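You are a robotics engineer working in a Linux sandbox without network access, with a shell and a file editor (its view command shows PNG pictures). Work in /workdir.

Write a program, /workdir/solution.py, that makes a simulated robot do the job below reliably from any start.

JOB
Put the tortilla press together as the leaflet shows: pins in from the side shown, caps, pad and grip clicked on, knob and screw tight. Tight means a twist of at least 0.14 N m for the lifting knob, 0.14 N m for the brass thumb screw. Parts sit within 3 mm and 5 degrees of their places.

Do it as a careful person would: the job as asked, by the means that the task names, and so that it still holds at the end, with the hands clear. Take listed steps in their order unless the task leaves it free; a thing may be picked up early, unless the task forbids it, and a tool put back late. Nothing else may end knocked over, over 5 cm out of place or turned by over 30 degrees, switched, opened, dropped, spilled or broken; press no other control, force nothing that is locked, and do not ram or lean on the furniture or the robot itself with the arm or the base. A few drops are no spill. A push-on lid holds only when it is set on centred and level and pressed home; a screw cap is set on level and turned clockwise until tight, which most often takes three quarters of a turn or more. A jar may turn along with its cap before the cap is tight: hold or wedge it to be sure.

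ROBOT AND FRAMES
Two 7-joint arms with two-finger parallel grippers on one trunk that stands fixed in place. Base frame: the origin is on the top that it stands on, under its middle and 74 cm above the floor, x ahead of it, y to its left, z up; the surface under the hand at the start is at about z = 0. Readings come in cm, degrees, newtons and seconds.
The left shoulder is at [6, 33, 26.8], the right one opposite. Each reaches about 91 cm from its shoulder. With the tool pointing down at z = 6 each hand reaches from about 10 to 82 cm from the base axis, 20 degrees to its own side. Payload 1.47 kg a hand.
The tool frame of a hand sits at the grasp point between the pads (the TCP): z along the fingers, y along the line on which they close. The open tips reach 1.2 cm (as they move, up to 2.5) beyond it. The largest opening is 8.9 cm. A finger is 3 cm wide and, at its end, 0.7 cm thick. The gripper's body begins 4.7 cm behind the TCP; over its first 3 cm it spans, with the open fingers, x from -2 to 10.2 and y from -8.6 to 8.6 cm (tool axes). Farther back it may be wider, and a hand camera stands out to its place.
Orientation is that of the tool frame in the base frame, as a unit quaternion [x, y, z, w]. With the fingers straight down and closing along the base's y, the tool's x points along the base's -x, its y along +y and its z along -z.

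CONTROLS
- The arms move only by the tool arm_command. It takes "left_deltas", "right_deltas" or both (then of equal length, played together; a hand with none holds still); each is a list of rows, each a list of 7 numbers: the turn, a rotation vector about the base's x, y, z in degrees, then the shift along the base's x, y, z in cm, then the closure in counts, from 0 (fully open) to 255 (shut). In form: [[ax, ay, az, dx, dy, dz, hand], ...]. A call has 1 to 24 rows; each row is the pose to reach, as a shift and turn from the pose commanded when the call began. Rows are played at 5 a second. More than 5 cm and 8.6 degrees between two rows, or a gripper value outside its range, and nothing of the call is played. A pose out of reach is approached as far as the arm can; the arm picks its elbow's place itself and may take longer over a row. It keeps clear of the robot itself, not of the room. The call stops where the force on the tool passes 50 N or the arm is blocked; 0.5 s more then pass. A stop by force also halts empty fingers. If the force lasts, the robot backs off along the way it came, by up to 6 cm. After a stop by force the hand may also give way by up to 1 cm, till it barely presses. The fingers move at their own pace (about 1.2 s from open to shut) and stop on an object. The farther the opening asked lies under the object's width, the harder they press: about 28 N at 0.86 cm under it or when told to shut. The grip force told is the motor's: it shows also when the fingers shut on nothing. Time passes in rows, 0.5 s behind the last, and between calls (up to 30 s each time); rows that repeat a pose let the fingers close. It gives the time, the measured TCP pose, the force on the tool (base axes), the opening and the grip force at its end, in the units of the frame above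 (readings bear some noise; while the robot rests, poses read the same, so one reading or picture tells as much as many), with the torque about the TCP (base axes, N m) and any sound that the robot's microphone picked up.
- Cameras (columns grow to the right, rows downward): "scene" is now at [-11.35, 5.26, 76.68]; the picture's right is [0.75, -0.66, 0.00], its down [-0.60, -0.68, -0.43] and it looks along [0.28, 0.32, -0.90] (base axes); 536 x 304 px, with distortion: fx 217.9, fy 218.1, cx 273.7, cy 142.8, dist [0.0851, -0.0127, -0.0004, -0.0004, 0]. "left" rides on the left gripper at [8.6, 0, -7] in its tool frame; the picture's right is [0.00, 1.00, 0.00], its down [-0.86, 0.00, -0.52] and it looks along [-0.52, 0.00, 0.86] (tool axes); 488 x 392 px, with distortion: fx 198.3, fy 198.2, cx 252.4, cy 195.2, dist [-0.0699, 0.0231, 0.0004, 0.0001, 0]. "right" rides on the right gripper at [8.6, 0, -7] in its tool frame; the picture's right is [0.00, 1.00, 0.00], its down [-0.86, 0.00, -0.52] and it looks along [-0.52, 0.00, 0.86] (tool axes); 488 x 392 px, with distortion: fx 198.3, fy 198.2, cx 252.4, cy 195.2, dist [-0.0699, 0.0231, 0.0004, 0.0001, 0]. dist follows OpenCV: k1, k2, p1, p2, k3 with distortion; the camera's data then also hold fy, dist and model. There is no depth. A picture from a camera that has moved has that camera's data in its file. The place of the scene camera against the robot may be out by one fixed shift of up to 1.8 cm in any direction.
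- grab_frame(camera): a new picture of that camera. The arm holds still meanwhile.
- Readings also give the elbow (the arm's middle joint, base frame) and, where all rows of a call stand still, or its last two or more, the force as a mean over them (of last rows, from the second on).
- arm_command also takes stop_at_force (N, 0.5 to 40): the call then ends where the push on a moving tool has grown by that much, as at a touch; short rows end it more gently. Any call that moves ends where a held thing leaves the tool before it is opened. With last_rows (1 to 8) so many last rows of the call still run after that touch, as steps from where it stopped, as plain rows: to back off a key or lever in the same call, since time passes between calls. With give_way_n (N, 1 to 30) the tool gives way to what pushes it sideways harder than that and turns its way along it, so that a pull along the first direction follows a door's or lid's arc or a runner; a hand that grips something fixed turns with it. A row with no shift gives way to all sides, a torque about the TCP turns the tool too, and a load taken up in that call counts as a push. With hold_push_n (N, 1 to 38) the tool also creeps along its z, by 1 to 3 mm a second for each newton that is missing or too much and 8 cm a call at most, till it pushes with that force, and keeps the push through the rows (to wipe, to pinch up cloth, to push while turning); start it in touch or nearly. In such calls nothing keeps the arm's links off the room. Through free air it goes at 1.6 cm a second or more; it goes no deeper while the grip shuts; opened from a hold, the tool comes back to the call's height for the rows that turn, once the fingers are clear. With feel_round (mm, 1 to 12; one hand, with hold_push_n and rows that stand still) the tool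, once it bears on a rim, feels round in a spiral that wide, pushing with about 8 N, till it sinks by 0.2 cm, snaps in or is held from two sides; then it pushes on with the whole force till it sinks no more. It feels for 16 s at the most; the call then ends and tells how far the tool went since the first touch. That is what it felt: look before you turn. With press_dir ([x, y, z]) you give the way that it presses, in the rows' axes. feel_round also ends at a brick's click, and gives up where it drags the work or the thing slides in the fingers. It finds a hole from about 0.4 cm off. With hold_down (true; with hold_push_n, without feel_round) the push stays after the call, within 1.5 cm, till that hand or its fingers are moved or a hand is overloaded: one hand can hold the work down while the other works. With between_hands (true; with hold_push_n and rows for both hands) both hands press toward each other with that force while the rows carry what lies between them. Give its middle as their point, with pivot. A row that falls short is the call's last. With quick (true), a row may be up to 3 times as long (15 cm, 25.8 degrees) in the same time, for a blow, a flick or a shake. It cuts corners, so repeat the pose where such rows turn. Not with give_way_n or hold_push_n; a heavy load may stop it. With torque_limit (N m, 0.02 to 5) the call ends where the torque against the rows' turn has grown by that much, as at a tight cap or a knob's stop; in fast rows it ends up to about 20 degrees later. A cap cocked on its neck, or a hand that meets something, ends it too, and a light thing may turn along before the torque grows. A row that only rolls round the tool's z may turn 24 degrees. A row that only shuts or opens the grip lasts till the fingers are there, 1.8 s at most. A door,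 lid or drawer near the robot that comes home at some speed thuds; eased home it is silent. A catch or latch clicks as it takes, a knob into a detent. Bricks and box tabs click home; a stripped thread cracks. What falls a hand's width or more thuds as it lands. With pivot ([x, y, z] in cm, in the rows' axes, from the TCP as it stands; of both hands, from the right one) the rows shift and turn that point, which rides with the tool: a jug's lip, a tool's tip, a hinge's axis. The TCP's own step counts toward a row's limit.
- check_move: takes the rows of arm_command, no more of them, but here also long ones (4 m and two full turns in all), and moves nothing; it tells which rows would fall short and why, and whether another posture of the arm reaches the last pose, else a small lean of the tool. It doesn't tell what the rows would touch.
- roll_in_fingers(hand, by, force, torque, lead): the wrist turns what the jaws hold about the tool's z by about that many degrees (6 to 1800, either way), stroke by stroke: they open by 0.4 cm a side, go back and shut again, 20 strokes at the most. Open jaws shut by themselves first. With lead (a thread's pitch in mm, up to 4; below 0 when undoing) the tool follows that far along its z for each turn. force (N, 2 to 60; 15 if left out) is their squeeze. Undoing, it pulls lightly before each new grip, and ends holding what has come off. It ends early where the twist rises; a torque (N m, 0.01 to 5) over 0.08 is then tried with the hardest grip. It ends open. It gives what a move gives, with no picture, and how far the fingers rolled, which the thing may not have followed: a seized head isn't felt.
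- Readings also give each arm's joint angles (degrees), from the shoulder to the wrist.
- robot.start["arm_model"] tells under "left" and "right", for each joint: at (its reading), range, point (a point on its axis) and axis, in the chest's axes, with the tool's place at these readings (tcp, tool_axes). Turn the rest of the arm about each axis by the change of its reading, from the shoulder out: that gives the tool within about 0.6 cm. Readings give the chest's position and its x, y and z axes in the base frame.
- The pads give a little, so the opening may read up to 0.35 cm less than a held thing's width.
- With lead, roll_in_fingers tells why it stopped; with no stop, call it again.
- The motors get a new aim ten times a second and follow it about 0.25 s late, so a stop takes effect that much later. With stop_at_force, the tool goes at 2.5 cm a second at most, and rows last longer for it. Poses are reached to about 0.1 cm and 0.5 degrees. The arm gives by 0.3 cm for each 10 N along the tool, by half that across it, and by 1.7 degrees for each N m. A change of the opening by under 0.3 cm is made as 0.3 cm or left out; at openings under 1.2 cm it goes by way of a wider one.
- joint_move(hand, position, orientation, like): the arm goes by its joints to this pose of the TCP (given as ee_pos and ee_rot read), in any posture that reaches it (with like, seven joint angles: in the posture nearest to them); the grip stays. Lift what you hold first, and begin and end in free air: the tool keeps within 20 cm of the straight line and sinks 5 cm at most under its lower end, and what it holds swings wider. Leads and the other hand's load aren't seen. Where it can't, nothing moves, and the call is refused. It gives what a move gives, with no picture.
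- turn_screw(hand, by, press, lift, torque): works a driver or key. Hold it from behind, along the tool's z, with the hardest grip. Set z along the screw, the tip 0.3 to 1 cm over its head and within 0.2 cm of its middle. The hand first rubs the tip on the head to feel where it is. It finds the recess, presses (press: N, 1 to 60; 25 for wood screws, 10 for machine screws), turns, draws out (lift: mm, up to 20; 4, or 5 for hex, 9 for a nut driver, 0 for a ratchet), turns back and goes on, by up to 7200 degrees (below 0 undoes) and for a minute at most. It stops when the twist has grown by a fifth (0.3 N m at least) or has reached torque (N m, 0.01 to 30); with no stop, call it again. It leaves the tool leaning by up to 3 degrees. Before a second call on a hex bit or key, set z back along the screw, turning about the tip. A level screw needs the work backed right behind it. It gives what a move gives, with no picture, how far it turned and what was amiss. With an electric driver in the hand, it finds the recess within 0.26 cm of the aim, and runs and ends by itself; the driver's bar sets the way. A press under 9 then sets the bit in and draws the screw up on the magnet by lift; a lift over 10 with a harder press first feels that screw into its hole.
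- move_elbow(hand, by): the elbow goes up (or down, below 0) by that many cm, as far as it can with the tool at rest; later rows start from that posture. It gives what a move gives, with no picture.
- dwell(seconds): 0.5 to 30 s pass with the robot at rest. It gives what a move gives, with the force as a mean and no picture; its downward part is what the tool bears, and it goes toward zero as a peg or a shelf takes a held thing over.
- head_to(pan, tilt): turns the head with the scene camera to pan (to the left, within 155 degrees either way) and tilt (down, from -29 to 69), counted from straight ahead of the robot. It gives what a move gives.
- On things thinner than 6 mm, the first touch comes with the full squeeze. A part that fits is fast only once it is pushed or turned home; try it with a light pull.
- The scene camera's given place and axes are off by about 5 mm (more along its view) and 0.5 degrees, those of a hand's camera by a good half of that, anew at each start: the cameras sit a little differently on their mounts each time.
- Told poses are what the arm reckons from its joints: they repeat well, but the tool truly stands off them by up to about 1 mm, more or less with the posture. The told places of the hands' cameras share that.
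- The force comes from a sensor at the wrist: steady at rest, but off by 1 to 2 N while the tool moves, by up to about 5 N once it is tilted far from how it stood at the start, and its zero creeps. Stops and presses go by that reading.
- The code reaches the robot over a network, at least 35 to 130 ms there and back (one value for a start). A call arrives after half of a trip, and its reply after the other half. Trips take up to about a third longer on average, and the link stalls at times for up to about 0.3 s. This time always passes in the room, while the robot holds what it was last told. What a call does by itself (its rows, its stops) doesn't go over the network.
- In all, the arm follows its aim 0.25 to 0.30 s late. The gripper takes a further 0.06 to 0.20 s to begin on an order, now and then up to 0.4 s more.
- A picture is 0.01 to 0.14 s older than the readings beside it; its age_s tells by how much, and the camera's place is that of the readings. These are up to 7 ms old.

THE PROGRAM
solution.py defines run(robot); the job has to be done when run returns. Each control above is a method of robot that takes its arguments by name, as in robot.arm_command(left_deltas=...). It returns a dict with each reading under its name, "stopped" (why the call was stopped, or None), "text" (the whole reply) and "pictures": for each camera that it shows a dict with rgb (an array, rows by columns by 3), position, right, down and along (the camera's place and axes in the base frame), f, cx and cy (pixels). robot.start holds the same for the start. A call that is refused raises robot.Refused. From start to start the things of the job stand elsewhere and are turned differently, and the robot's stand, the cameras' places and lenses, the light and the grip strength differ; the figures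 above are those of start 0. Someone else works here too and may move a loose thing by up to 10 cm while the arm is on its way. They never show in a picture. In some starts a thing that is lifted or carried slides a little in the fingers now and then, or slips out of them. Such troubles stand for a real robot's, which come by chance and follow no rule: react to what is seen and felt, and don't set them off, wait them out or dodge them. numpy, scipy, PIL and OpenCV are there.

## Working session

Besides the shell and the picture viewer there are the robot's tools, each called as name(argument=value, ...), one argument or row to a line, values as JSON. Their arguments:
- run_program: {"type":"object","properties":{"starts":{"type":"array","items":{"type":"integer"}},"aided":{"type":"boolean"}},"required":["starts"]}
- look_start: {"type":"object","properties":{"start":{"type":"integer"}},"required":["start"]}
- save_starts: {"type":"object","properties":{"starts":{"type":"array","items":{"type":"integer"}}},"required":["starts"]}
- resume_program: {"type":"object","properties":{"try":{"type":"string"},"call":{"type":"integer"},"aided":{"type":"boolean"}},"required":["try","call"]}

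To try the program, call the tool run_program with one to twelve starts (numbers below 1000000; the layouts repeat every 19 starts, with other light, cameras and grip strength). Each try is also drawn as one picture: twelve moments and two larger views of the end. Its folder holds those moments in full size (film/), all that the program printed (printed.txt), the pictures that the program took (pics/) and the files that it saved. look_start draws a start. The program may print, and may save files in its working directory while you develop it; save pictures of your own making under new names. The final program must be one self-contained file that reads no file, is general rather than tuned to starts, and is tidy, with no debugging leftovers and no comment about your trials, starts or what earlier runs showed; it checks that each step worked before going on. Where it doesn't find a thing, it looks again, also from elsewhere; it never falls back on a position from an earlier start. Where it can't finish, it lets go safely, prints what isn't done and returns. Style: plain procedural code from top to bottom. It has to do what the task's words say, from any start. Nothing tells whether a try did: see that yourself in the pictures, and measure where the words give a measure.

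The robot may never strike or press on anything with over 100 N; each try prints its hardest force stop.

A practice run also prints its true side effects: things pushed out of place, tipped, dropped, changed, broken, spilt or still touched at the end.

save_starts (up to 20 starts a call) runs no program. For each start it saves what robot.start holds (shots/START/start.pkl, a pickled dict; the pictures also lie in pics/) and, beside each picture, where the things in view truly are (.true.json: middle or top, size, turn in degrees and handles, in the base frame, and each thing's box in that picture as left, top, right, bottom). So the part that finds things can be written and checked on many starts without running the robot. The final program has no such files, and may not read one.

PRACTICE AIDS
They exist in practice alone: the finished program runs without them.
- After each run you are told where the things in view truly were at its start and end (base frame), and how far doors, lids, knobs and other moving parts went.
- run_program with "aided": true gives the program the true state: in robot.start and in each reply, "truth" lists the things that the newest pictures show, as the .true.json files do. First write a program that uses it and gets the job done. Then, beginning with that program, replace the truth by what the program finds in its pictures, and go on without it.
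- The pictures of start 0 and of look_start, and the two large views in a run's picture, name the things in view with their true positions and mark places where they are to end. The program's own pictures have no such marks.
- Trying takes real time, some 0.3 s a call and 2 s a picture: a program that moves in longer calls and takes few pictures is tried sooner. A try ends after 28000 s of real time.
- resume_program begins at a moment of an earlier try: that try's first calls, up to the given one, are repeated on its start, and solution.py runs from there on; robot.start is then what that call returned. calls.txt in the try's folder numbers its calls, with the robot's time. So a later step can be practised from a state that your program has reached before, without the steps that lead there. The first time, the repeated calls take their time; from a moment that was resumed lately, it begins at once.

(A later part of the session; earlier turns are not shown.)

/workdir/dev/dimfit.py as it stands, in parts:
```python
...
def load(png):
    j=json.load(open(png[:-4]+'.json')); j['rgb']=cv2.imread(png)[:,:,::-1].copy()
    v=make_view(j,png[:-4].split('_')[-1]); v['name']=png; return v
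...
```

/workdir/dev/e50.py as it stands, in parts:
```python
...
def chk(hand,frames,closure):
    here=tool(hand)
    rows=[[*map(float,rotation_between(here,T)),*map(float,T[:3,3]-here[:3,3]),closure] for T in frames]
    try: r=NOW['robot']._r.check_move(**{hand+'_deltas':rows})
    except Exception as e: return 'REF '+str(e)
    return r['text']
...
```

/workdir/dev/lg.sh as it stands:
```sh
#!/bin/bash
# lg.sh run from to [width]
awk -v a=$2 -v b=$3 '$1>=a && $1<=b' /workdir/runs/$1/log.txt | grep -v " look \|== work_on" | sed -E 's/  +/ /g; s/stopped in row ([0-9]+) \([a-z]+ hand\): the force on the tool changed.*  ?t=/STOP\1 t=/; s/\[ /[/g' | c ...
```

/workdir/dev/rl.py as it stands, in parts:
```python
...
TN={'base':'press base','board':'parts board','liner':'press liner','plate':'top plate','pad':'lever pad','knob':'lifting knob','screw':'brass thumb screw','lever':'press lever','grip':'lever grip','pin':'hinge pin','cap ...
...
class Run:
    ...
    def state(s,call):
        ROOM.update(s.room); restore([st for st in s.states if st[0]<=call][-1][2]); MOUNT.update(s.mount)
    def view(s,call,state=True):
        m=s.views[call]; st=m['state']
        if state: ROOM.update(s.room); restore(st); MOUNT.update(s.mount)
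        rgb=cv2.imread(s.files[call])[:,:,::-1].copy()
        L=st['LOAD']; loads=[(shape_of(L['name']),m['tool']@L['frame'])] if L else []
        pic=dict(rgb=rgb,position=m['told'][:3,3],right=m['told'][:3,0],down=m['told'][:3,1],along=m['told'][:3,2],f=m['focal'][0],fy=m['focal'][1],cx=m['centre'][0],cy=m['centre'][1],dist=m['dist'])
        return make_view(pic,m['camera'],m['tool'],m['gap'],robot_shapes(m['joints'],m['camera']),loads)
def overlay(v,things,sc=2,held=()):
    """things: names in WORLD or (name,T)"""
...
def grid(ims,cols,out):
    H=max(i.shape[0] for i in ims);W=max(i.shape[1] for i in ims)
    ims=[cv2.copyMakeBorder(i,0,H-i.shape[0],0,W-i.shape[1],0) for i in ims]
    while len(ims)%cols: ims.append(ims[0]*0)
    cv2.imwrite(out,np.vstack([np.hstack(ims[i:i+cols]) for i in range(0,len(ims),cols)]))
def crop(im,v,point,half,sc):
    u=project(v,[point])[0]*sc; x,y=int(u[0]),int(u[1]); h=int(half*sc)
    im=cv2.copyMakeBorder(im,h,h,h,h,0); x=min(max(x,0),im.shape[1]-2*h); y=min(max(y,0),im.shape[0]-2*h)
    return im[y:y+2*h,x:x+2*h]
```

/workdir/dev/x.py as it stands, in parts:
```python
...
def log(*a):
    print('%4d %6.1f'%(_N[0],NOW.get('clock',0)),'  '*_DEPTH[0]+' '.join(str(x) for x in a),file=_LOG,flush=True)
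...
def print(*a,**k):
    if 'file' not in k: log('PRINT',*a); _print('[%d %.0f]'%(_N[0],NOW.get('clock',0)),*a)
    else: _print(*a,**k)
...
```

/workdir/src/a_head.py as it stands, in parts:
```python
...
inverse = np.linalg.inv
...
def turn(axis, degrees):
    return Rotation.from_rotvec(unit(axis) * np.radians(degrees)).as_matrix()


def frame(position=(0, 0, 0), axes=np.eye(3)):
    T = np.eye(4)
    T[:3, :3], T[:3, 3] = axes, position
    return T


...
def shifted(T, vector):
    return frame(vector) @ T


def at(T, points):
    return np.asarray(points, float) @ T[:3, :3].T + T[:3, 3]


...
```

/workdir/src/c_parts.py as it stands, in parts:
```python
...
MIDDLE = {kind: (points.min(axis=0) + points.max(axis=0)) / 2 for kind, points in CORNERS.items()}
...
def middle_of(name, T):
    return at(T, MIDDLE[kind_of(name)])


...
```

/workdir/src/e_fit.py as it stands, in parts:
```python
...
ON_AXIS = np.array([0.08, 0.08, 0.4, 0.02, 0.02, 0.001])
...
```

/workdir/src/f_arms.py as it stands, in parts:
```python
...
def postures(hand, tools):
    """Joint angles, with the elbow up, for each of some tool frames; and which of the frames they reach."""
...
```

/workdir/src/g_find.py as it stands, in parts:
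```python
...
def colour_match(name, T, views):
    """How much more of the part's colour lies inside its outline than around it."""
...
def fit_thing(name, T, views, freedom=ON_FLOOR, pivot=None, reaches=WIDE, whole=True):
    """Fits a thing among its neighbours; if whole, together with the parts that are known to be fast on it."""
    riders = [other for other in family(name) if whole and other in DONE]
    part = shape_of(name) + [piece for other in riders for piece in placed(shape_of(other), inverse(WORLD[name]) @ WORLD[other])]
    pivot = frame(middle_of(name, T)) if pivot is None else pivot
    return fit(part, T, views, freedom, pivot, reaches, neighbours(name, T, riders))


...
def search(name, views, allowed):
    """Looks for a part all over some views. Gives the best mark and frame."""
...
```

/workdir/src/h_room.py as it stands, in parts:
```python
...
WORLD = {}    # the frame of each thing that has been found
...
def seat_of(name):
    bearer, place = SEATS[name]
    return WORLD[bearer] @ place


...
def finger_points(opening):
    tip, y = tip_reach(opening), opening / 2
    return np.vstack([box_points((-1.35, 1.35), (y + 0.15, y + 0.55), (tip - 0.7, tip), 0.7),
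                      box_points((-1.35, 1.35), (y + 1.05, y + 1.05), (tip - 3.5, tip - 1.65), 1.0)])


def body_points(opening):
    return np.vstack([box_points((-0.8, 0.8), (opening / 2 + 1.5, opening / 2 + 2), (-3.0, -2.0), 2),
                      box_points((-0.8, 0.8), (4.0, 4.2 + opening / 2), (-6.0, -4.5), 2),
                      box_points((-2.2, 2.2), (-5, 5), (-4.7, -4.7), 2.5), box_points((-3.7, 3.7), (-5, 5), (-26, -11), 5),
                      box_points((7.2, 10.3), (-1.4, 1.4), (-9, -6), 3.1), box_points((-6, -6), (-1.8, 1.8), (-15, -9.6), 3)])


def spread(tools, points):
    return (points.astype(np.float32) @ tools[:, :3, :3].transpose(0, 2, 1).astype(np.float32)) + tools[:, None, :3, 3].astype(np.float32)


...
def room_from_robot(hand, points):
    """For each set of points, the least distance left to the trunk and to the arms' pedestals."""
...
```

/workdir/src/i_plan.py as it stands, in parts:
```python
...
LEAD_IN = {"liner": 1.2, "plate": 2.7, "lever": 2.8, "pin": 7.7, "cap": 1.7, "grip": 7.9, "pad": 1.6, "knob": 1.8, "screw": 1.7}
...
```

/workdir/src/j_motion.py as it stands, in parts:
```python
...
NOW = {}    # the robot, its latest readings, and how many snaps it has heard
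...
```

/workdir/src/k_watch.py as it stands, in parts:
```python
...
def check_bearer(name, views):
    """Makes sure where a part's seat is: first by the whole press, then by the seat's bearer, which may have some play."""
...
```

```bash
cd /workdir; cat > dev/t_chk.py <<'E'
exec(open('/workdir/dev/rl.py').read())
import re
D=pickle.load(open('/workdir/runs/037_start17/chk.pkl','rb')); S=np.array([6,33,0.])
rows={}
for d in D:
    m=re.search(r'\(row (\d+): ([^;]*); short by ([\d.]+)',d['text'])
    dirn=turn(Z,d['bearing'])@X
    pts=np.vstack([finger_points(d['op']),body_points(d['op'])])
    rs=np.arange(22,3,-.1); T=np.array([shifted(d['goal'],dirn*(r-4)) for r in rs])
    ok=(room_from_robot(d['hand'],spread(T,pts))>0)&postures(d['hand'],T)[1]
    mine=rs[np.argmin(ok)]
    s='%4.1f%s%s/%4.1f'%(4+float(m[3]),'b' if 'body' in m[2] else 'o' if 'other' in m[2] else '?',m[1],mine) if m else d['text'][:12]
    rows.setdefault((d['hand'],d['bearing'],d['op'],d['rel'],d['z']),[]).append(s)
for k,v in rows.items(): print('%-32s'%str(k),*v)
print(set(re.search(r'\(row (\d+): ([^;]*);',d['text'])[2] for d in D if 'short' in d['text']))
E
python3 dev/t_chk.py
```

```text
('left', -22, 4.3, 0, 0.2)       18.5b3/22.0 10.6b3/14.8  8.5b3/ 8.1  8.2b3/ 7.9  8.2b3/ 7.7
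('left', -22, 4.3, 0, 3)         16.6?3/21.8  9.9b3/14.1  9.5b3/ 9.3  9.2b3/ 9.1  8.9b3/ 8.8
('left', -22, 4.3, 0, 6)         15.1?3/20.7  9.6b3/12.7  9.5b3/ 9.3  9.2b3/ 9.1  8.9b3/ 8.8
('left', -22, 4.3, 0, 10)        12.7b3/17.9  8.9b3/ 9.9  8.2b3/ 8.1  8.1b3/ 7.9  7.8b3/ 7.7
('left', -22, 4.3, -45, 0.2)     18.6b3/22.0 11.9?3/12.2 10.2b3/10.0  8.4o1/ 9.9  9.5o1/ 9.4
('left', -22, 4.3, 45, 0.2)      18.3b3/22.0 12.3b3/12.2 10.5b3/10.3 10.3b3/10.2 10.2b3/ 9.7
('left', -22, 4.3, -90, 0.2)     18.5b3/22.0
('left', -22, 4.3, 90, 0.2)      18.3b3/22.0
('left', -22, 0.0, 0, 0.2)       18.5b3/22.0 10.6b3/14.7  8.7b3/ 8.4  8.5b3/ 8.2  8.4b3/ 7.9
('left', -22, 0.0, 0, 3)         16.5?3/21.8  9.9b3/14.1  9.6b3/ 9.5  9.5b3/ 9.3  9.1b3/ 9.0
('left', -22, 0.0, 0, 6)         15.0?3/20.7 10.8b3/12.6  9.6b3/ 9.5  9.5b3/ 9.3  9.1b3/ 9.0
('left', -22, 0.0, 0, 10)        12.7b3/17.9  8.9b3/ 9.9  8.5b3/ 8.4  8.2b3/ 8.2  7.9b3/ 7.9
('left', -22, 0.0, -45, 0.2)     18.6b3/22.0 11.9?3/12.2  9.5b3/ 8.9  8.4o1/ 8.8  9.5o1/ 8.4
('left', -22, 0.0, 45, 0.2)      18.3b3/22.0 11.9?3/12.2  9.1b3/ 9.4  8.8b3/ 8.9  8.8b3/ 8.5
('left', -22, 0.0, -90, 0.2)     18.5b3/22.0
('left', -22, 0.0, 90, 0.2)      18.3b3/22.0
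('left', -60, 4.3, 0, 0.2)       18.3b3/22.0 10.6?3/14.8 11.3o1/ 7.8 13.1o1/ 7.6 16.3o1/ 7.3
('left', -60, 4.3, -45, 0.2)     18.5b3/22.0 11.9?3/12.2  9.1b3/ 9.2 15.6o1/18.2 17.0o1/18.2
('left', -60, 4.3, 45, 0.2)      18.2b3/22.0 12.3b3/12.2  9.9b3/ 9.9 12.7o1/ 9.8 14.7o1/ 9.4
('left', -60, 4.3, -90, 0.2)     18.6b3/22.0
('left', -60, 4.3, 90, 0.2)      18.6?3/22.0
('left', -60, 0.0, 0, 0.2)       18.3b3/22.0 10.6b3/14.7 11.3o1/ 7.9 13.1o1/ 7.7 16.3o1/ 7.4
('left', -60, 0.0, -45, 0.2)     18.5b3/22.0 11.9?3/12.2  8.1b3/ 8.3 15.6o1/18.2 17.0o1/18.3
('left', -60, 0.0, 45, 0.2)      18.2b3/22.0 12.3b3/12.2  8.5b3/ 9.2 12.6o1/ 8.4 14.6o1/ 8.1
('left', -60, 0.0, -90, 0.2)     18.6b3/22.0
('left', -60, 0.0, 90, 0.2)      18.6?3/22.0
('right', -22, 4.3, 0, 0.2)      16.4o3/18.1 10.7b3/14.1  8.5b3/ 9.9  8.2b3/ 7.9  8.2b3/ 7.7
('right', -22, 4.3, 0, 3)        18.3o3/18.1 10.7o3/14.8  9.5b3/11.3  9.2b3/ 9.1  8.9b3/ 8.8
('right', -22, 4.3, 0, 6)        18.3o3/18.1 12.7o3/14.8  9.5b3/11.3  9.2b3/ 9.1  8.9b3/ 8.8
('right', -22, 4.3, 0, 10)       18.1o3/18.1 14.1o3/14.8 10.6o3/11.3  8.1b3/ 8.6  7.8b3/ 7.7
('right', -22, 4.3, -45, 0.2)    16.4o3/18.1 12.7o3/14.7 10.2b3/11.3  9.9b3/ 9.9  9.8b3/ 9.4
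('right', -22, 4.3, 45, 0.2)     17.5o3/18.2 11.9b3/14.7 10.5b3/11.6  6.3?1/22.0  7.5?1/22.0
('right', -22, 4.3, -90, 0.2)    18.9o3/17.1
('right', -22, 4.3, 90, 0.2)     17.2o3/17.1
('right', -22, 0.0, 0, 0.2)      16.4o3/18.1 10.7b3/14.0  8.8b3/ 9.9  8.5b3/ 8.2  8.4b3/ 7.9
('right', -22, 0.0, 0, 3)        18.3o3/18.1 10.7o3/14.7  9.8b3/11.2  9.5b3/ 9.3  9.2b3/ 9.0
('right', -22, 0.0, 0, 6)        18.3o3/18.1 12.7o3/14.7  9.8b3/11.2  9.5b3/ 9.3  9.2b3/ 9.0
('right', -22, 0.0, 0, 10)       17.9o3/18.1 14.1o3/14.7 10.6o3/11.2  8.2b3/ 8.7  7.9b3/ 7.9
('right', -22, 0.0, -45, 0.2)    16.4o3/18.1 12.7o3/14.7  9.1b3/11.3  8.8b3/ 8.8  8.6b3/ 8.4
('right', -22, 0.0, 45, 0.2)     17.5o3/18.2 11.9b3/14.7  9.1b3/11.5  6.2?1/22.0  7.5?1/22.0
('right', -22, 0.0, -90, 0.2)    18.9o3/17.1
('right', -22, 0.0, 90, 0.2)     17.2o3/17.1
('right', -60, 4.3, 0, 0.2)      17.4o3/17.5 10.9o3/13.5  7.9b3/ 9.4  7.8b3/ 7.6  7.7b3/ 7.3
('right', -60, 4.3, -45, 0.2)    17.4o3/17.5 10.2o3/14.2 12.9b3/10.6 10.5b3/18.2 18.6b3/18.2
('right', -60, 4.3, 45, 0.2)     17.4o3/17.7 12.4o3/14.2  9.9b3/11.2  9.6b3/ 9.8  9.6b3/ 9.4
('right', -60, 4.3, -90, 0.2)     6.0b1/16.5
('right', -60, 4.3, 90, 0.2)     17.4o3/16.5
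('right', -60, 0.0, 0, 0.2)      17.4o3/17.5 10.9o3/13.5  7.9b3/ 9.4  7.7b3/ 7.7  7.5b3/ 7.4
('right', -60, 0.0, -45, 0.2)    17.4o3/17.5 10.3o3/14.2 12.9b3/10.6 18.6b3/18.2 18.6b3/18.3
('right', -60, 0.0, 45, 0.2)     17.4o3/17.7 12.4o3/14.2  8.5o3/11.1  8.1b3/ 8.4  7.9b3/ 8.1
('right', -60, 0.0, -90, 0.2)     5.9b1/16.5
('right', -60, 0.0, 90, 0.2)     17.4o3/16.5
('right', 10, 4.3, 0, 0.2)        6.1?1/22.0  9.2?1/22.0 11.1?1/22.0 12.3?1/22.0 13.3?1/22.0
('right', 10, 4.3, -45, 0.2)      5.9?1/22.0 11.9b3/14.8 10.6b3/11.6 10.3b3/10.2 10.2b3/ 9.7
('right', 10, 4.3, 45, 0.2)       6.6?1/22.0 12.0?1/22.0 14.1?1/22.0 15.4?1/22.0 16.4?1/22.0
('right', 10, 4.3, -90, 0.2)      5.5?1/22.0
('right', 10, 4.3, 90, 0.2)       7.5?1/22.0
('right', 10, 0.0, 0, 0.2)        6.1?1/22.0  9.1?1/22.0 11.0?1/22.0 12.3?1/22.0 13.3?1/22.0
('right', 10, 0.0, -45, 0.2)      5.8?1/22.0 11.9b3/14.8  9.5o3/11.6  8.9b3/ 9.0  8.8b3/ 8.6
('right', 10, 0.0, 45, 0.2)       6.7?1/22.0 12.0?1/22.0 14.2?1/22.0 15.4?1/22.0 16.4?1/22.0
('right', 10, 0.0, -90, 0.2)      5.6?1/22.0
('right', 10, 0.0, 90, 0.2)       7.5?1/22.0
{'the arm would meet the other arm', 'joint 4 at its end (1 is at the shoulder)', "the arm would meet the robot's body", 'joint 2, 4 at its end (1 is at the shoulder)', 'the arm is stretched'}
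```

```bash
cd /workdir; dev/lg.sh 036_start21 60 185 165 | grep -v "travelled\|arm_c\|push left 0.0\|joint" | head -90
```

```text
 62 125.2 search base mark 1.40 [36.14 37.19 0.1 ] x117.3 z[-0. 0. 1.] ERR [-0.07 -0. 0.34] yaw 0.3 cpu 4.9
 62 125.2 fetch plate
 62 125.2 way_to_seat left cost 3.0 start-tool [14.44 51.66 3.64] x49.9 z[-0.11 -0.13 -0.98] goal-tool [33.86 36.02 6.16] x27.3 z[-0.15 -0.08 -0.98]
 65 135.9 loose plate mark 1.84 [16.29 53.43 0.04] x140.2 z[-0.01 -0. 1. ] ERR [-0.08 -0.12 -0.1 ] yaw -0.8
 67 137.3 loose plate mark 1.75 [16.31 53.43 0.06] x140.1 z[-0.01 -0.01 1. ] ERR [-0.06 -0.13 -0.08] yaw -0.9
 69 141.3 closed on plate gap 1.20 at [14.61 51.44 3.65] x50.4 z[-0.1 -0.12 -0.99]
 70 143.0 deliver plate
 75 147.8 load share 0.75 n5 moved [0.03 0. -0.01] turned [0. 0. 0.2] ERR [-0.09 -0.04 -0.06] yaw 0.0 TAKEN ERR [-0.11 -0.06 -0.06] yaw 0.2 s0 0.75
 75 147.8 refit base False share 0.47 col 0.57 [36.14 37.19 0. ] x117.3 z[0. 0. 1.] ERR [-0.06 -0.01 0.24] yaw 0.3
 75 147.8 LOSE base has been moved marks 0
 75 147.8 PRINT plate: the base has been moved
 75 147.8 find base
 81 157.8 search base mark 0.00 False cpu 1.9
 81 157.8 PRINT plate: the base can't be found
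 81 157.8 set_down 
 86 171.1 let go
 86 171.1 find base
 94 183.6 search base mark 1.43 [36.1 37.22 0.07] x117.2 z[-0. 0. 1.] ERR [-0.1 0.02 0.31] yaw 0.2 cpu 4.5
 94 183.6 find plate
 100 198.9 search plate mark 1.98 [41.25 55.99 0.11] x120.2 z[-0. 0. 1.] ERR [-0.14 -0.06 0.09] yaw 0.2 cpu 5.3
 100 198.9 fetch plate
 100 198.9 way_to_seat left cost 2.0 start-tool [38.66 54.48 3.5 ] x30.2 z[0. -0. -1.] goal-tool [33.44 35.85 5.94] x27.2 z[0. 0. -1.]
 102 207.1 loose plate mark 1.92 [41.23 55.96 -0.12] x120.1 z[-0. -0.01 1. ] ERR [-0.17 -0.1 -0.15] yaw 0.1
 104 208.7 loose plate mark 1.74 [41.24 55.96 -0.12] x120.1 z[-0. -0. 1.] ERR [-0.16 -0.09 -0.15] yaw 0.1
 106 212.2 closed on plate gap 1.20 at [38.68 54.48 3.34] x30.3 z[0. 0. -1.]
 107 213.7 push left 0.10 lim 10 at [38.63 54.47 4.75]
 107 213.7 deliver plate
 108 214.9 LOSE plate has slipped out of the fingers marks 1.74
 108 214.9 PRINT plate: the plate has slipped out of the fingers
 108 214.9 find plate
 114 223.9 search plate mark 1.92 [41.14 55.98 0.12] x120.5 z[-0. 0. 1.] ERR [-0.15 -0.07 0.1 ] yaw -0.5 cpu 5.6
 114 223.9 fetch plate
 114 223.9 way_to_seat left cost 2.0 start-tool [38.56 54.46 3.51] x30.5 z[0. -0. -1.] goal-tool [33.44 35.85 5.94] x27.2 z[0. 0. -1.]
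 117 233.8 loose plate mark 1.90 [41.08 55.93 -0.13] x120.5 z[-0. -0. 1.] ERR [-0.21 -0.13 -0.16] yaw -0.5
 119 235.3 loose plate mark 1.76 [41.1 55.94 -0.12] x120.3 z[-0. -0. 1.] ERR [-0.2 -0.12 -0.14] yaw -0.7
 121 239.3 closed on plate gap 1.20 at [38.55 54.41 3.32] x30.5 z[0. 0. -1.]
 122 241.0 push left 0.13 lim 10 at [38.53 54.43 4.69]
 122 241.0 deliver plate
 127 245.6 load share 0.76 n5 moved [0.03 0.01 0. ] turned [-0. -0. 0.2] ERR [-0.14 -0.03 -0.06] yaw -0.2 TAKEN ERR [-0.18 -0.04 -0.06] yaw -0.1 s0 0.76
 127 245.6 refit base False share 0.48 col 0.69 [36.1 37.22 0. ] x117.2 z[0. 0. 1.] ERR [-0.1 0.02 0.24] yaw 0.2
 127 245.6 LOSE base has been moved marks 0
 127 245.6 PRINT plate: the base has been moved
 127 245.6 find base
 133 255.6 search base mark 0.00 False cpu 2.0
 133 255.6 PRINT plate: the base can't be found
 133 255.6 set_down 
 138 268.3 push left 0.57 lim 4 at [38.76 54.49 4.1 ]
 140 271.1 let go
 140 271.1 find base
 147 281.5 search base mark 1.42 [36.1 37.21 0.08] x117.2 z[-0. 0. 1.] ERR [-0.11 0.01 0.32] yaw 0.2 cpu 4.9
 147 281.5 find plate
 153 297.4 search plate mark 1.93 [41.38 56.1 0.13] x119.7 z[-0. -0. 1.] ERR [-0.12 -0.04 0.11] yaw -0.3 cpu 5.4
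 153 297.4 fetch plate
 153 297.4 way_to_seat left cost 2.1 start-tool [38.77 54.61 3.52] x29.7 z[0. 0. -1.] goal-tool [33.43 35.84 5.94] x27.2 z[0. 0. -1.]
 155 305.6 loose plate mark 1.89 [41.35 56.03 -0.11] x119.6 z[-0.01 -0.01 1. ] ERR [-0.15 -0.12 -0.14] yaw -0.4
 157 307.1 loose plate mark 1.78 [41.38 56.04 -0.11] x119.5 z[-0. -0. 1.] ERR [-0.13 -0.1 -0.14] yaw -0.5
 159 310.4 push left 0.10 lim 6 at [38.82 54.63 3.27]
 161 312.9 closed on plate gap 1.20 at [38.74 54.51 3.32] x29.7 z[0.01 0.01 -1. ]
 162 314.6 push left 0.11 lim 10 at [38.71 54.54 4.72]
 162 314.6 deliver plate
 167 319.1 load share 0.78 n5 moved [0.01 0.02 0. ] turned [-0. -0. 0.2] ERR [-0.11 -0.07 -0.04] yaw -0.2 TAKEN ERR [-0.13 -0.06 -0.04] yaw -0.0 s0 0.78
 167 319.1 refit base False share 0.44 col 0.68 [36.1 37.21 0. ] x117.2 z[0. 0. 1.] ERR [-0.1 0.01 0.24] yaw 0.2
 167 319.1 LOSE base has been moved marks 0
 167 319.1 PRINT plate: the base has been moved
 167 319.1 find base
 173 329.1 search base mark 0.00 False cpu 2.0
 173 329.1 PRINT plate: the base can't be found
 173 329.1 set_down 
 178 342.2 let go
 178 342.2 find base
 185 352.7 search base mark 1.44 [36.11 37.23 0.08] x117.2 z[-0. 0. 1.] ERR [-0.1 0.03 0.32] yaw 0.2 cpu 4.7
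 185 352.7 find plate
```

```bash
cd /workdir; grep -n "look" runs/036_start21/log.txt | awk '$2>=70 && $2<=82' | cut -c1-120; python3 - <<'E'
exec(open('/workdir/dev/rl.py').read())
R=Run('036_start21'); cs=[c for c in sorted(R.views) if 70<=c<=81]; print(cs)
ims=[]
for c in cs:
    v=R.view(c); ims.append(overlay(v,['base','liner'],1.3))
grid(ims,3,'/workdir/v/a.png')
E
```

```text
96:  73  146.1     look left [30.2  43.19 12.87] x27.2 z[-0.15 -0.08 -0.98]
99:  75  147.8     look left [33.81 36.05 12.37] x27.1 z[-0.15 -0.08 -0.99]
108:  77  150.4     look left [41.78 37.13 20.38] x0.1 z[-0.18 -0.   -0.98]
111:  79  153.1     look left [38.93 42.11 20.25] x59.8 z[-0.09 -0.15 -0.99]
114:  81  157.8     look left [38.95 32.34 20.31] x-59.6 z[-0.09  0.15 -0.98]
[73, 75, 77, 79, 81]
```

View /workdir/v/a.png

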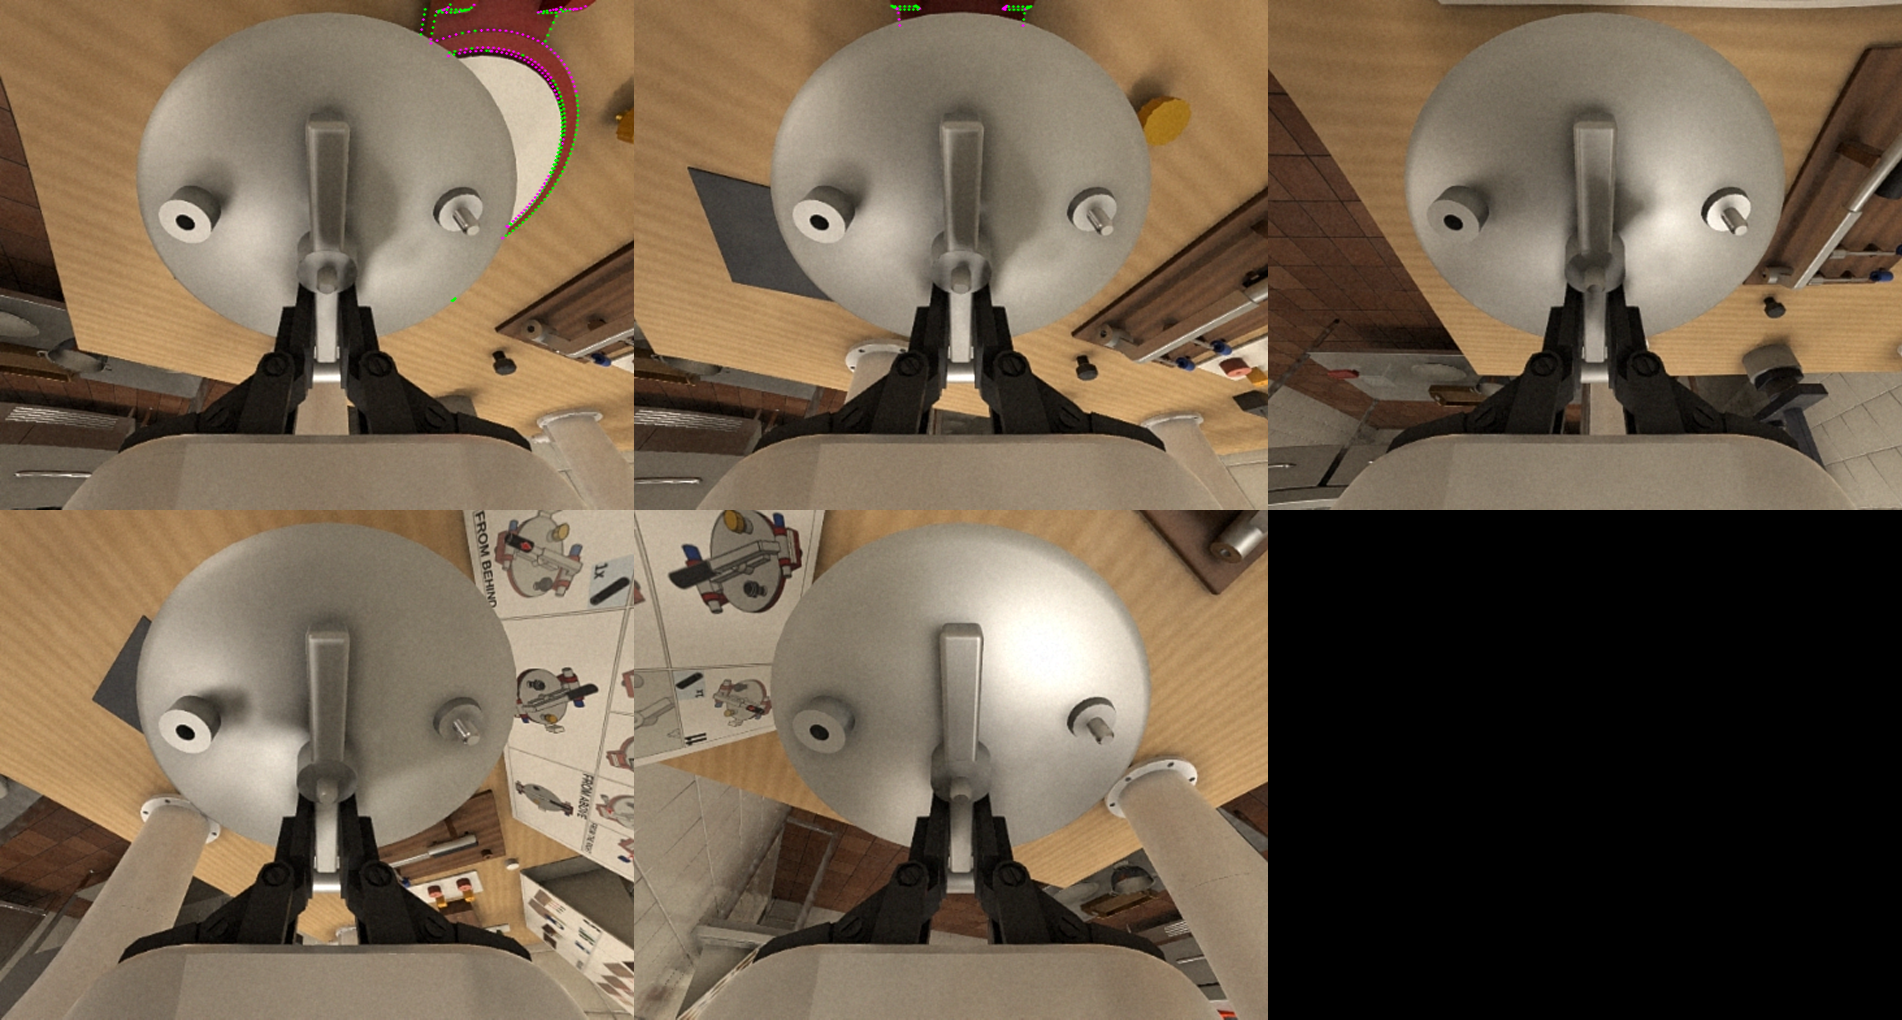

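```bash
cd /workdir; dev/lg.sh 036_start21 458 525 175 | grep -v "push left 0.0\|joint" | head -64
```

```text
 458 1097.0 refit board True share 0.99 col 0.42 [37.7 4.51 0. ] x-89.4 z[0. 0. 1.] 
 458 1097.0 loose front cap mark 1.94 [26.38 -3.65 1.6 ] x90.2 z[0.01 -1. 0. ] ERR [-0.01 -0.04 -0. ] tilt 90/90
 460 1098.5 loose front cap mark 2.03 [26.4 -3.62 1.6 ] x89.7 z[0.01 -1. 0. ] ERR [0.01 -0.01 -0. ] tilt 90/90
 463 1103.1 closed on front cap gap 1.56 at [26.43 -6.43 3.77] x90.0 z[0. 0. -1.]
 464 1104.6 deliver front cap
 466 1105.9 . arm_c l [46.24, 28.59, 9.41] F [0.3 -0.5 0.1] gap 0.0 stopped in row 14 (left hand): the held thing left the tool; the comma t=1109.3
 466 1109.3 LOSE front cap has slipped out of the fingers marks 2.03
 466 1109.3 PRINT front cap: the front cap has slipped out of the fingers
 466 1109.3 find front cap
 469 1113.6 travelled left [53.68 28.51 20.37] x-0.2 z[-0.17 0. -0.98] q[6. 11. -1. 106. 1. 73. 4.]
 471 1116.3 travelled left [50.86 23.55 20.33] x-59.6 z[-0.09 0.15 -0.98] q[9. 5. 6. 114. -8. 68. -41.]
 473 1121.0 travelled left [50.91 33.39 20.29] x59.6 z[-0.09 -0.15 -0.98] q[0. 2. -5. 118. 9. 66. 51.]
 474 1121.0 search front cap mark 1.50 [36.7 25.96 -0.01] x-0.0 z[-0. -0. 1.] ERR [-0. 0.16 0.08] tilt 0/90
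 474 1121.0 fetch front cap
 474 1121.0 way_to_seat None
 474 1121.0 way_by_table left cost 17.4 start-tool [36.88 24.93 3.36] x-80.0 z[-0.09 0.49 -0.87] goal-tool [42.19 21.35 3.27] x60.0 z[0.25 0.43 -0.87] cpu 6.6
 476 1134.1 travelled left [36.87 24.92 11.38] x-79.6 z[-0.09 0.49 -0.87] q[17. -4. 12. 142. -25. 64. -35.]
 478 1135.6 loose front cap mark 1.37 [36.64 25.85 -0.01] x-0.0 z[-0. -0. 1.] ERR [-0.06 0.05 0.08] tilt 0/90
 480 1137.0 loose front cap mark 1.23 [36.65 25.85 -0.01] x-0.0 z[-0. -0. 1.] ERR [-0.05 0.05 0.08] tilt 0/90
 484 1143.6 let go
 484 1143.6 PRINT front cap: the fingers did not close on the front cap
 484 1143.6 fetch front cap
 484 1143.6 way_to_seat None
 484 1143.6 way_by_table left cost 17.4 start-tool [36.83 24.81 3.36] x-80.0 z[-0.09 0.49 -0.87] goal-tool [42.19 21.35 3.27] x60.0 z[0.25 0.43 -0.87] cpu 6.9
 486 1152.8 travelled left [36.87 24.77 11.38] x-80.2 z[-0.09 0.49 -0.87] q[17. -4. 12. 142. -25. 64. -35.]
 487 1152.8 loose front cap mark 1.43 [36.67 25.92 -0.01] x-0.0 z[-0. -0. 1.] ERR [-0.13 0.02 0.08] tilt 0/90
 489 1154.2 loose front cap mark 1.16 [36.68 25.97 -0.01] x-0.0 z[-0. -0. 1.] ERR [-0.12 0.07 0.08] tilt 0/90
 493 1160.6 let go
 493 1160.6 PRINT front cap: the fingers did not close on the front cap
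 493 1160.6 fetch front cap
 493 1160.6 way_to_seat None
 493 1160.6 way_by_table left cost 17.4 start-tool [36.86 24.93 3.36] x-80.0 z[-0.09 0.49 -0.87] goal-tool [42.19 21.35 3.27] x60.0 z[0.25 0.43 -0.87] cpu 6.7
 495 1169.6 travelled left [36.9 24.91 11.37] x-80.2 z[-0.08 0.49 -0.87] q[17. -4. 12. 142. -25. 64. -35.]
 496 1169.6 loose front cap mark 1.30 [36.68 25.89 -0.01] x-0.0 z[-0. -0. 1.] ERR [-0.12 -0.01 0.08] tilt 0/90
 498 1171.2 loose front cap mark 1.18 [36.68 25.91 -0.01] x-0.0 z[-0. -0. 1.] ERR [-0.12 0.01 0.08] tilt 0/90
 502 1177.2 let go
 502 1177.2 PRINT front cap: the fingers did not close on the front cap
 502 1177.2 fetch front cap
 502 1177.2 way_to_seat None
 502 1177.2 way_by_table left cost 17.4 start-tool [36.86 24.88 3.36] x-80.0 z[-0.09 0.49 -0.87] goal-tool [42.19 21.35 3.27] x60.0 z[0.25 0.43 -0.87] cpu 6.9
 504 1186.4 travelled left [36.89 24.9 11.34] x-80.1 z[-0.09 0.49 -0.86] q[17. -4. 13. 142. -25. 64. -35.]
 505 1186.4 loose front cap mark 1.31 [36.7 25.83 -0.01] x-0.0 z[-0. -0. 1.] ERR [-0.1 -0.07 0.08] tilt 0/90
 507 1187.9 loose front cap mark 1.09 [36.67 25.87 -0.01] x-0.0 z[-0. -0. 1.] ERR [-0.13 -0.03 0.08] tilt 0/90
 510 1192.5 closed on front cap gap 1.95 at [36.86 24.77 3.33] x-79.8 z[-0.08 0.49 -0.87]
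 511 1193.9 set_down 
 515 1201.8 travelled left [42.24 21.41 7.88] x59.8 z[0.25 0.43 -0.87] q[14. 1. 16. 146. -47. 44. 128.]
 518 1208.5 let go
 518 1208.5 find front cap
 520 1213.4 travelled left [47.85 20. 20.29] x-30.0 z[-0.15 0.08 -0.98] q[5. 3. 13. 116. -3. 71. -10.]
 522 1216.0 travelled left [47.8 25.52 20.4 ] x30.1 z[-0.15 -0.09 -0.98] q[0. -1. 7. 121. 7. 68. 34.]
 524 1220.7 travelled left [42.89 17.11 20.24] x-90.1 z[0. 0.17 -0.98] q[13. -8. 14. 129. -8. 63. -59.]
 525 1220.7 search front cap mark 1.85 [43.66 22.39 0.84] x40.1 z[-0.81 0.58 -0. ] ERR [0.04 0.11 0.04] tilt 90/90
 525 1220.7 fetch front cap
 525 1220.7 way_to_seat left cost 0.7 start-tool [41.4 24.01 2.79] x-35.5 z[0. -0. -1.] goal-tool [42.03 46.67 5.55] x-61.8 z[0. -0. -1.]
```

```bash
cd /workdir; dev/lg.sh 036_start13 100 135 175 | grep -v "push left 0.0\|joint\|travelled" | head -30; echo; dev/lg.sh 036_start8 420 455 150 | grep -v "push left 0.0\|joint\|travelled" | head -44
```

```text
 100 176.0 let go
 103 178.2 refit base True share 0.83 col 0.81 [34.87 29.6 0. ] x-79.7 z[0. 0. 1.] ERR [-0.13 0. 0.24] yaw 0.3
 103 178.2 refit plate True share 0.88 col 0.90 [34.94 29.63 2.51] x-79.8 z[0. -0.01 1. ] ERR [0.01 -0.02 -0.01] yaw 0.2
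 103 178.2 make_room 3.0
 103 178.2 roomier 0 from [34.87 29.61 0. ] x-79.8 z[0. 0. 1.] cramp 0.8
 103 178.2 roomier 0 from [34.87 29.61 0. ] x-79.8 z[0. 0. 1.] cramp 0.8
 103 178.2 way_to_shove base None
 103 178.2 fetch back pin
 103 178.2 way_to_seat left cost 1.1 start-tool [28.4 7.73 3.7 ] x-91.0 z[-0. -0. -1.] goal-tool [43.46 36.04 5.2 ] x-79.8 z[0. -0. -1.]
 106 184.0 refit board True share 0.82 col 0.79 [34.72 4.78 0. ] x-91.0 z[0. 0. 1.] ERR [0.12 -0.02 0. ] yaw 0.0
 106 184.0 loose back pin mark 1.27 [28.22 -1.53 2.1 ] x92.4 z[0.01 1. -0. ] ERR [0.05 0.02 -0. ] tilt 90/90
 108 185.3 LOSE back pin is not where it was marks 0.77
 108 185.3 PRINT back pin: the back pin is not where it was
 108 185.3 find back pin
 115 195.4 search back pin mark 0.98 [34.71 14.78 1.06] x-176.9 z[-0.88 -0.23 0.42] ERR [2.51 10.75 0.86] tilt 65/90 cpu 5.0
 115 195.4 fetch back pin
 115 195.4 way_to_seat None
 115 195.4 way_by_table None
 115 195.4 way_to_shove back pin None
 115 195.4 LOSE back pin can't be taken marks 1.47
 115 195.4 PRINT back pin: the back pin can't be taken
 115 195.4 find back pin
 121 212.2 search back pin mark 1.05 [28.33 -1.56 2.64] x-84.9 z[-0.02 1. -0.08] ERR [0.05 -0.02 0.16] tilt 95/90 cpu 5.0
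 121 212.2 fetch back pin
 121 212.2 way_to_seat left cost 1.4 start-tool [28.17 7.67 3.77] x-89.0 z[0. -0.08 -1. ] goal-tool [43.46 36.04 5.5 ] x-79.8 z[0. -0. -1.]
 123 222.1 loose back pin mark 1.32 [28.25 -1.53 2.64] x-85.9 z[0. 1. -0.08] ERR [0.05 0. 0.16] tilt 95/90
 125 223.5 loose back pin mark 0.87 [28.25 -1.48 2.63] x-85.7 z[-0. 1. -0.08] ERR [0.04 0.06 0.15] tilt 95/90
 128 227.9 closed on back pin gap 1.56 at [28.2 7.82 3.8 ] x-89.9 z[0. -0.09 -1. ]
 129 229.3 deliver back pin
 132 233.6 load share 0.80 n5 moved [-0. 0.03 -0. ] turned [-0. 0. 0.2] ERR [0.02 0.13 0.13] tilt 90/95 TAKEN ERR [0.06 0.13 0.13] tilt 90/95 s0 0.80

 420 1020.5 deliver front pin
 424 1026.2 load share 0.78 n5 moved [0.02 -0. 0. ] turned [0. -0. -0.1] ERR [0.09 0.09 0. ] tilt 90/90 TAKEN ERR [0.09 0.1 0.01] tilt 90/90 s0 0.71
 424 1026.2 refit base True share 0.69 col 0.54 [31.81 20.5 0. ] x-99.7 z[0. 0. 1.] ERR [0.01 0.1 0.24] yaw 0.3
 426 1029.3 refit base True share 0.69 col 0.49 [31.83 20.5 0. ] x-99.7 z[0. 0. 1.] ERR [0.03 0.1 0.24] yaw 0.3
 430 1039.7 let go
 434 1043.0 refit base True share 0.76 col 0.52 [31.81 20.48 0. ] x-99.9 z[0. 0. 1.] ERR [0.01 0.08 0.24] yaw 0.1
 434 1043.0 refit front pin True share 0.47 col 0.50 [21.79 18.71 3.6 ] x80.0 z[0.17 0.99 -0. ] ERR [0.15 1. 0.09] tilt 90/90
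 434 1043.0 out_of_seat front pin 0.85
 437 1047.5 push left 0.10 lim 6 at [23.69 27.54 5.48]
 439 1050.0 closed on front pin gap 1.56 at [23.65 27.67 5.47] x-99.5 z[-0.17 0.03 -0.98]
 440 1050.0 . arm_c l [23.65, 27.65, 5.46] F [-0.1 -0.4 -0.6] gap 1.53 STOP3 t=1051.1
 441 1051.1 . arm_c l [23.64, 27.57, 5.46] F [-0.4 -0.3 -0.5] gap 1.53 STOP3 t=1052.2
 441 1052.2 push left 1.09 lim 6 at [23.64 27.57 5.46]
 443 1054.9 let go
 443 1054.9 PRINT front pin: the front pin does not go home
 447 1058.2 refit base True share 0.76 col 0.56 [31.8 20.4 0. ] x-99.3 z[0. 0. 1.] ERR [-0. 0.1 0.24] yaw -0.3
 447 1058.2 refit front pin True share 0.43 col 0.51 [21.72 17.89 3.58] x78.7 z[0.16 0.99 -0. ] ERR [0.04 0.29 0.07] tilt 90/90
 447 1058.2 out_of_seat front pin 0.21
 450 1063.3 closed on front pin gap 1.56 at [23.41 26.84 5.47] x-99.4 z[-0.17 0.03 -0.98]
 451 1063.3 . arm_c l [23.45, 26.72, 5.44] F [-0.2 -0.1 -0.4] gap 1.53 STOP3 t=1064.5
 452 1064.5 . arm_c l [23.43, 26.67, 5.48] F [-0.1 0.1 -0.6] gap 1.53 STOP3 t=1065.6
 452 1065.6 push left 0.34 lim 6 at [23.43 26.67 5.48]
 454 1068.2 let go
 454 1068.2 make_room 3.0
 454 1068.2 roomier 0 from [31.8 20.4 0. ] x-99.2 z[0. 0. 1.] cramp 0.8
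 454 1068.2 roomier 0 from [31.8 20.4 0. ] x-99.2 z[0. 0. 1.] cramp 0.8
 454 1068.2 way_to_shove base None
 454 1068.2 fetch front cap
 454 1068.2 way_to_seat left cost 2.7 start-tool [22.63 -16.61 3.7 ] x89.8 z[0. 0. -1.] goal-tool [21.75 16.13 5.67] x80.8 z[-0.17 0.03 -0.98]
```

```bash
cd /workdir; python3 - <<'E'
exec(open('/workdir/dev/rl.py').read())
ims=[]
R=Run('036_start21')
for c in (470,472,474,480):
    R.state(475); T=WORLD['front cap']; v=R.view(c,False); ims.append(crop(overlay(v,[],4),v,middle_of('cap',T),55,4))
R=Run('036_start13')
for c in (106,108):
    v=R.view(108); T=WORLD['back pin']; v=R.view(c,False); ims.append(crop(overlay(v,['back pin'],2),v,middle_of('pin',T),110,2))
R=Run('036_start8')
for c in (434,447):
    v=R.view(c); T=seat_of('front pin'); ims.append(crop(overlay(v,[('front pin',T)],3),v,at(T,(0,0,6)),73,3))
grid(ims,4,'/workdir/v/a.png')
E
grep -h "loose .* pin mark" runs/036_*/log.txt | awk '{print $7}' | sort -n | tr '\n' ' '
```

```text
0.85 0.87 0.90 0.90 0.90 0.91 0.91 0.92 0.92 0.93 0.94 0.96 0.98 1.01 1.01 1.03 1.11 1.12 1.15 1.18 1.24 1.27 1.30 1.31 1.32 1.32 1.32 1.33 1.34 1.36 1.36 1.36 1.38 1.39 1.39 1.40 1.41 1.42 1.42 1.43 1.44 1.44 1.44 1.47 1.48 
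```

View /workdir/v/a.png

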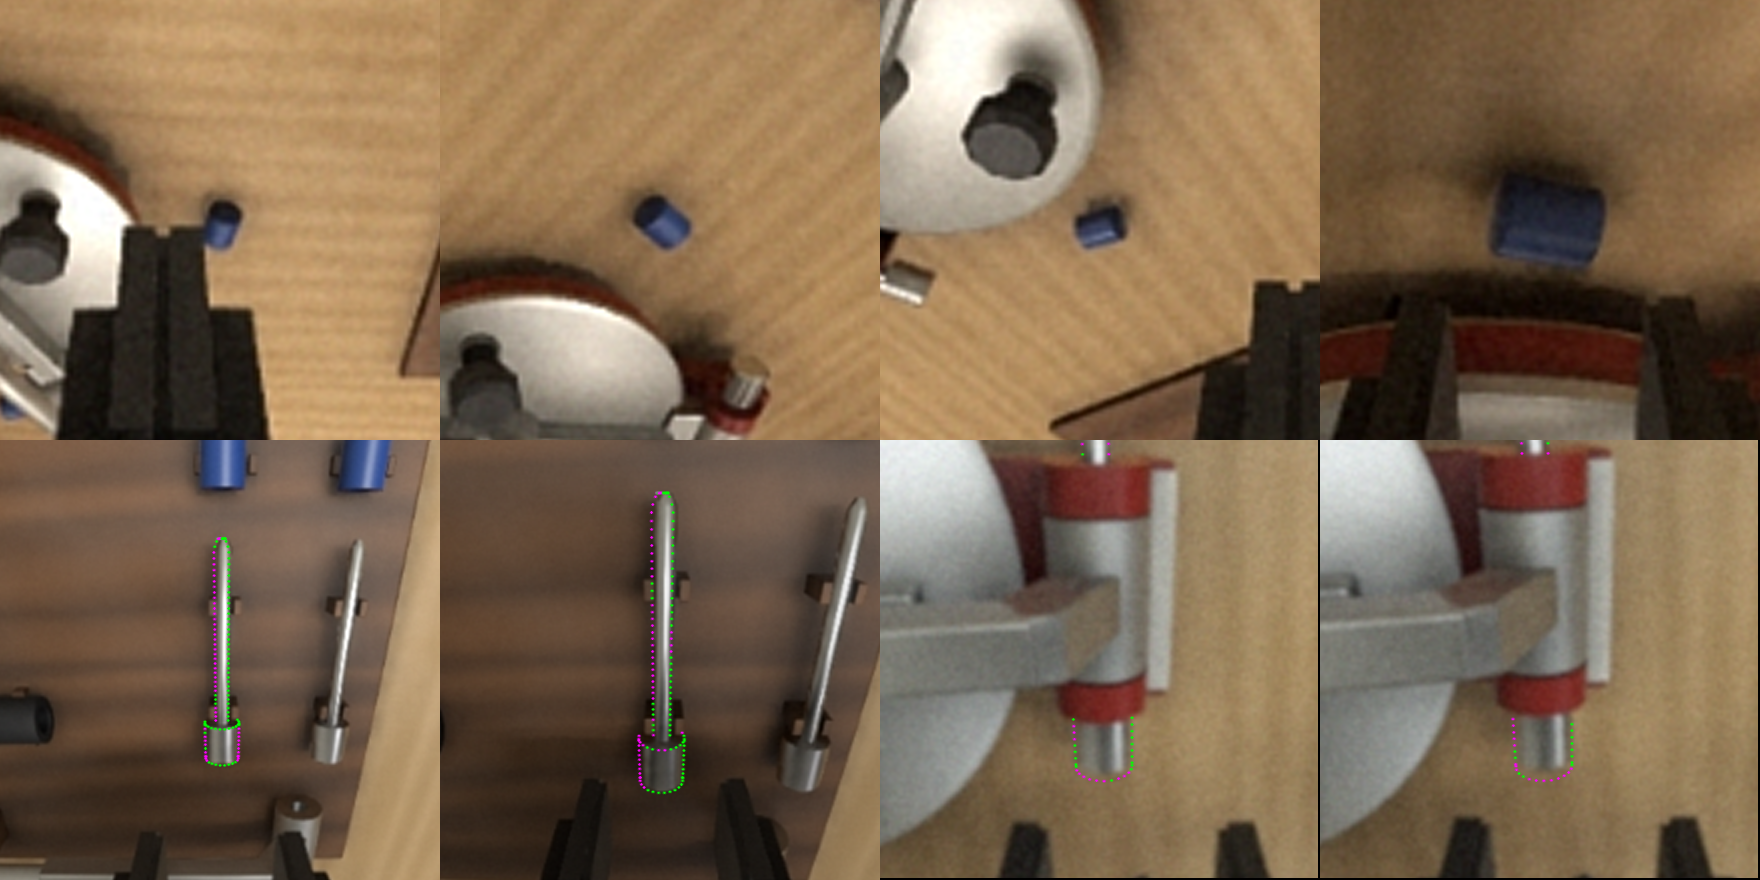

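```bash
cd /workdir; grep -h "LOSE.*not where" runs/03[26]_*/log.txt | cut -c12-100; cat > dev/t_pin.py <<'E'
exec(open('/workdir/dev/rl.py').read())
import re
res=[]
for r in sorted(glob.glob('/workdir/runs/036_*')):
    R=Run(os.path.basename(r)); seen=set()
    for l in open(r+'/log.txt'):
        m=re.match(r'\s*(\d+) .*refit (\w+ pin) (\w+) share',l)
        if not m or (m[1],m[2]) in seen: continue
        seen.add((m[1],m[2]))
        c=int(m[1]); n=m[2]; v=R.view(c); NOW['troubles']=0
        try: check_bearer(n,[v])
        except Trouble as e: print(r,c,e); continue
        seat=seat_of(n); k='pin'
        ts=[at(inverse(seat),t['centre'])-MIDDLE[k] for t in NOW['truth'] if t['name']==TN[k]]; ts=[t for t in ts if np.hypot(*t[:2])<.7]
        if not ts: continue
        WORLD[n]=seat; out=[]
        for back in np.arange(0, LEAD_IN[k] - 0.55, 0.8):
            T,s=fit_thing(n,seat@frame(Z*back),[v],ON_AXIS,seat@frame(MIDDLE[k]))
            out.append((s,colour_match(n,T,[v]),at(inverse(seat),middle_of(n,T))[2]-MIDDLE[k][2],back))
        res.append((r[-7:],c,ts[0][2],np.array(out)))
pickle.dump(res,open('/tmp/pin.pkl','wb'))
for name,f in (('clip',lambda o:o[:,0]+np.minimum(o[:,1],.4)),('full',lambda o:o[:,0]+o[:,1]),('full+prior',lambda o:o[:,0]+o[:,1]-.08*(abs(o[:,2])>.4))):
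    e=np.array([o[f(o).argmax(),2]-t for _,_,t,o in res]); print(name,len(e),np.percentile(e,[0,5,50,95,100]),[(r,c,round(t,1)) for (r,c,t,o),x in zip(res,e) if abs(x)>.3])
E
python3 dev/t_pin.py
```

```text
     LOSE knob is not where it was marks 0.0
     LOSE knob is not where it was marks 0.01
     LOSE back cap is not where it was marks -0.2
     LOSE liner is not where it was marks -0.04
     LOSE back pin is not where it was marks 0.77
     LOSE screw is not where it was marks 0.13
     LOSE liner is not where it was marks 0.29
     LOSE liner is not where it was marks 0.13
     LOSE lever is not where it was marks 0.14
     LOSE screw is not where it was marks 0.01
/workdir/runs/036_start13 464 the base has been moved
clip 70 [-0.22 -0.15 -0.02  0.33  1.01] [('start13', 147, np.float64(-0.1)), ('start13', 404, np.float64(-0.2)), ('start19', 90, np.float64(-0.2)), ('start19', 319, np.float64(-0.2)), ('start25', 93, np.float64(-0.2)), ('start25', 388, np.float64(-0.2)), ('_start3', 106, np.float64(-0.2)), ('start30', 400, np.float64(-0.1)), ('_start8', 434, np.float64(-0.2))]
full 70 [-0.22 -0.15 -0.02  0.33  1.01] [('start13', 147, np.float64(-0.1)), ('start13', 404, np.float64(-0.2)), ('start19', 90, np.float64(-0.2)), ('start19', 319, np.float64(-0.2)), ('start25', 93, np.float64(-0.2)), ('start25', 388, np.float64(-0.2)), ('_start3', 106, np.float64(-0.2)), ('start30', 400, np.float64(-0.1)), ('_start8', 434, np.float64(-0.2))]
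full+prior 70 [-0.22 -0.15 -0.02  0.33  1.01] [('start13', 147, np.float64(-0.1)), ('start13', 404, np.float64(-0.2)), ('start19', 90, np.float64(-0.2)), ('start19', 319, np.float64(-0.2)), ('start25', 93, np.float64(-0.2)), ('start25', 388, np.float64(-0.2)), ('_start3', 106, np.float64(-0.2)), ('start30', 400, np.float64(-0.1)), ('_start8', 434, np.float64(-0.2))]
```

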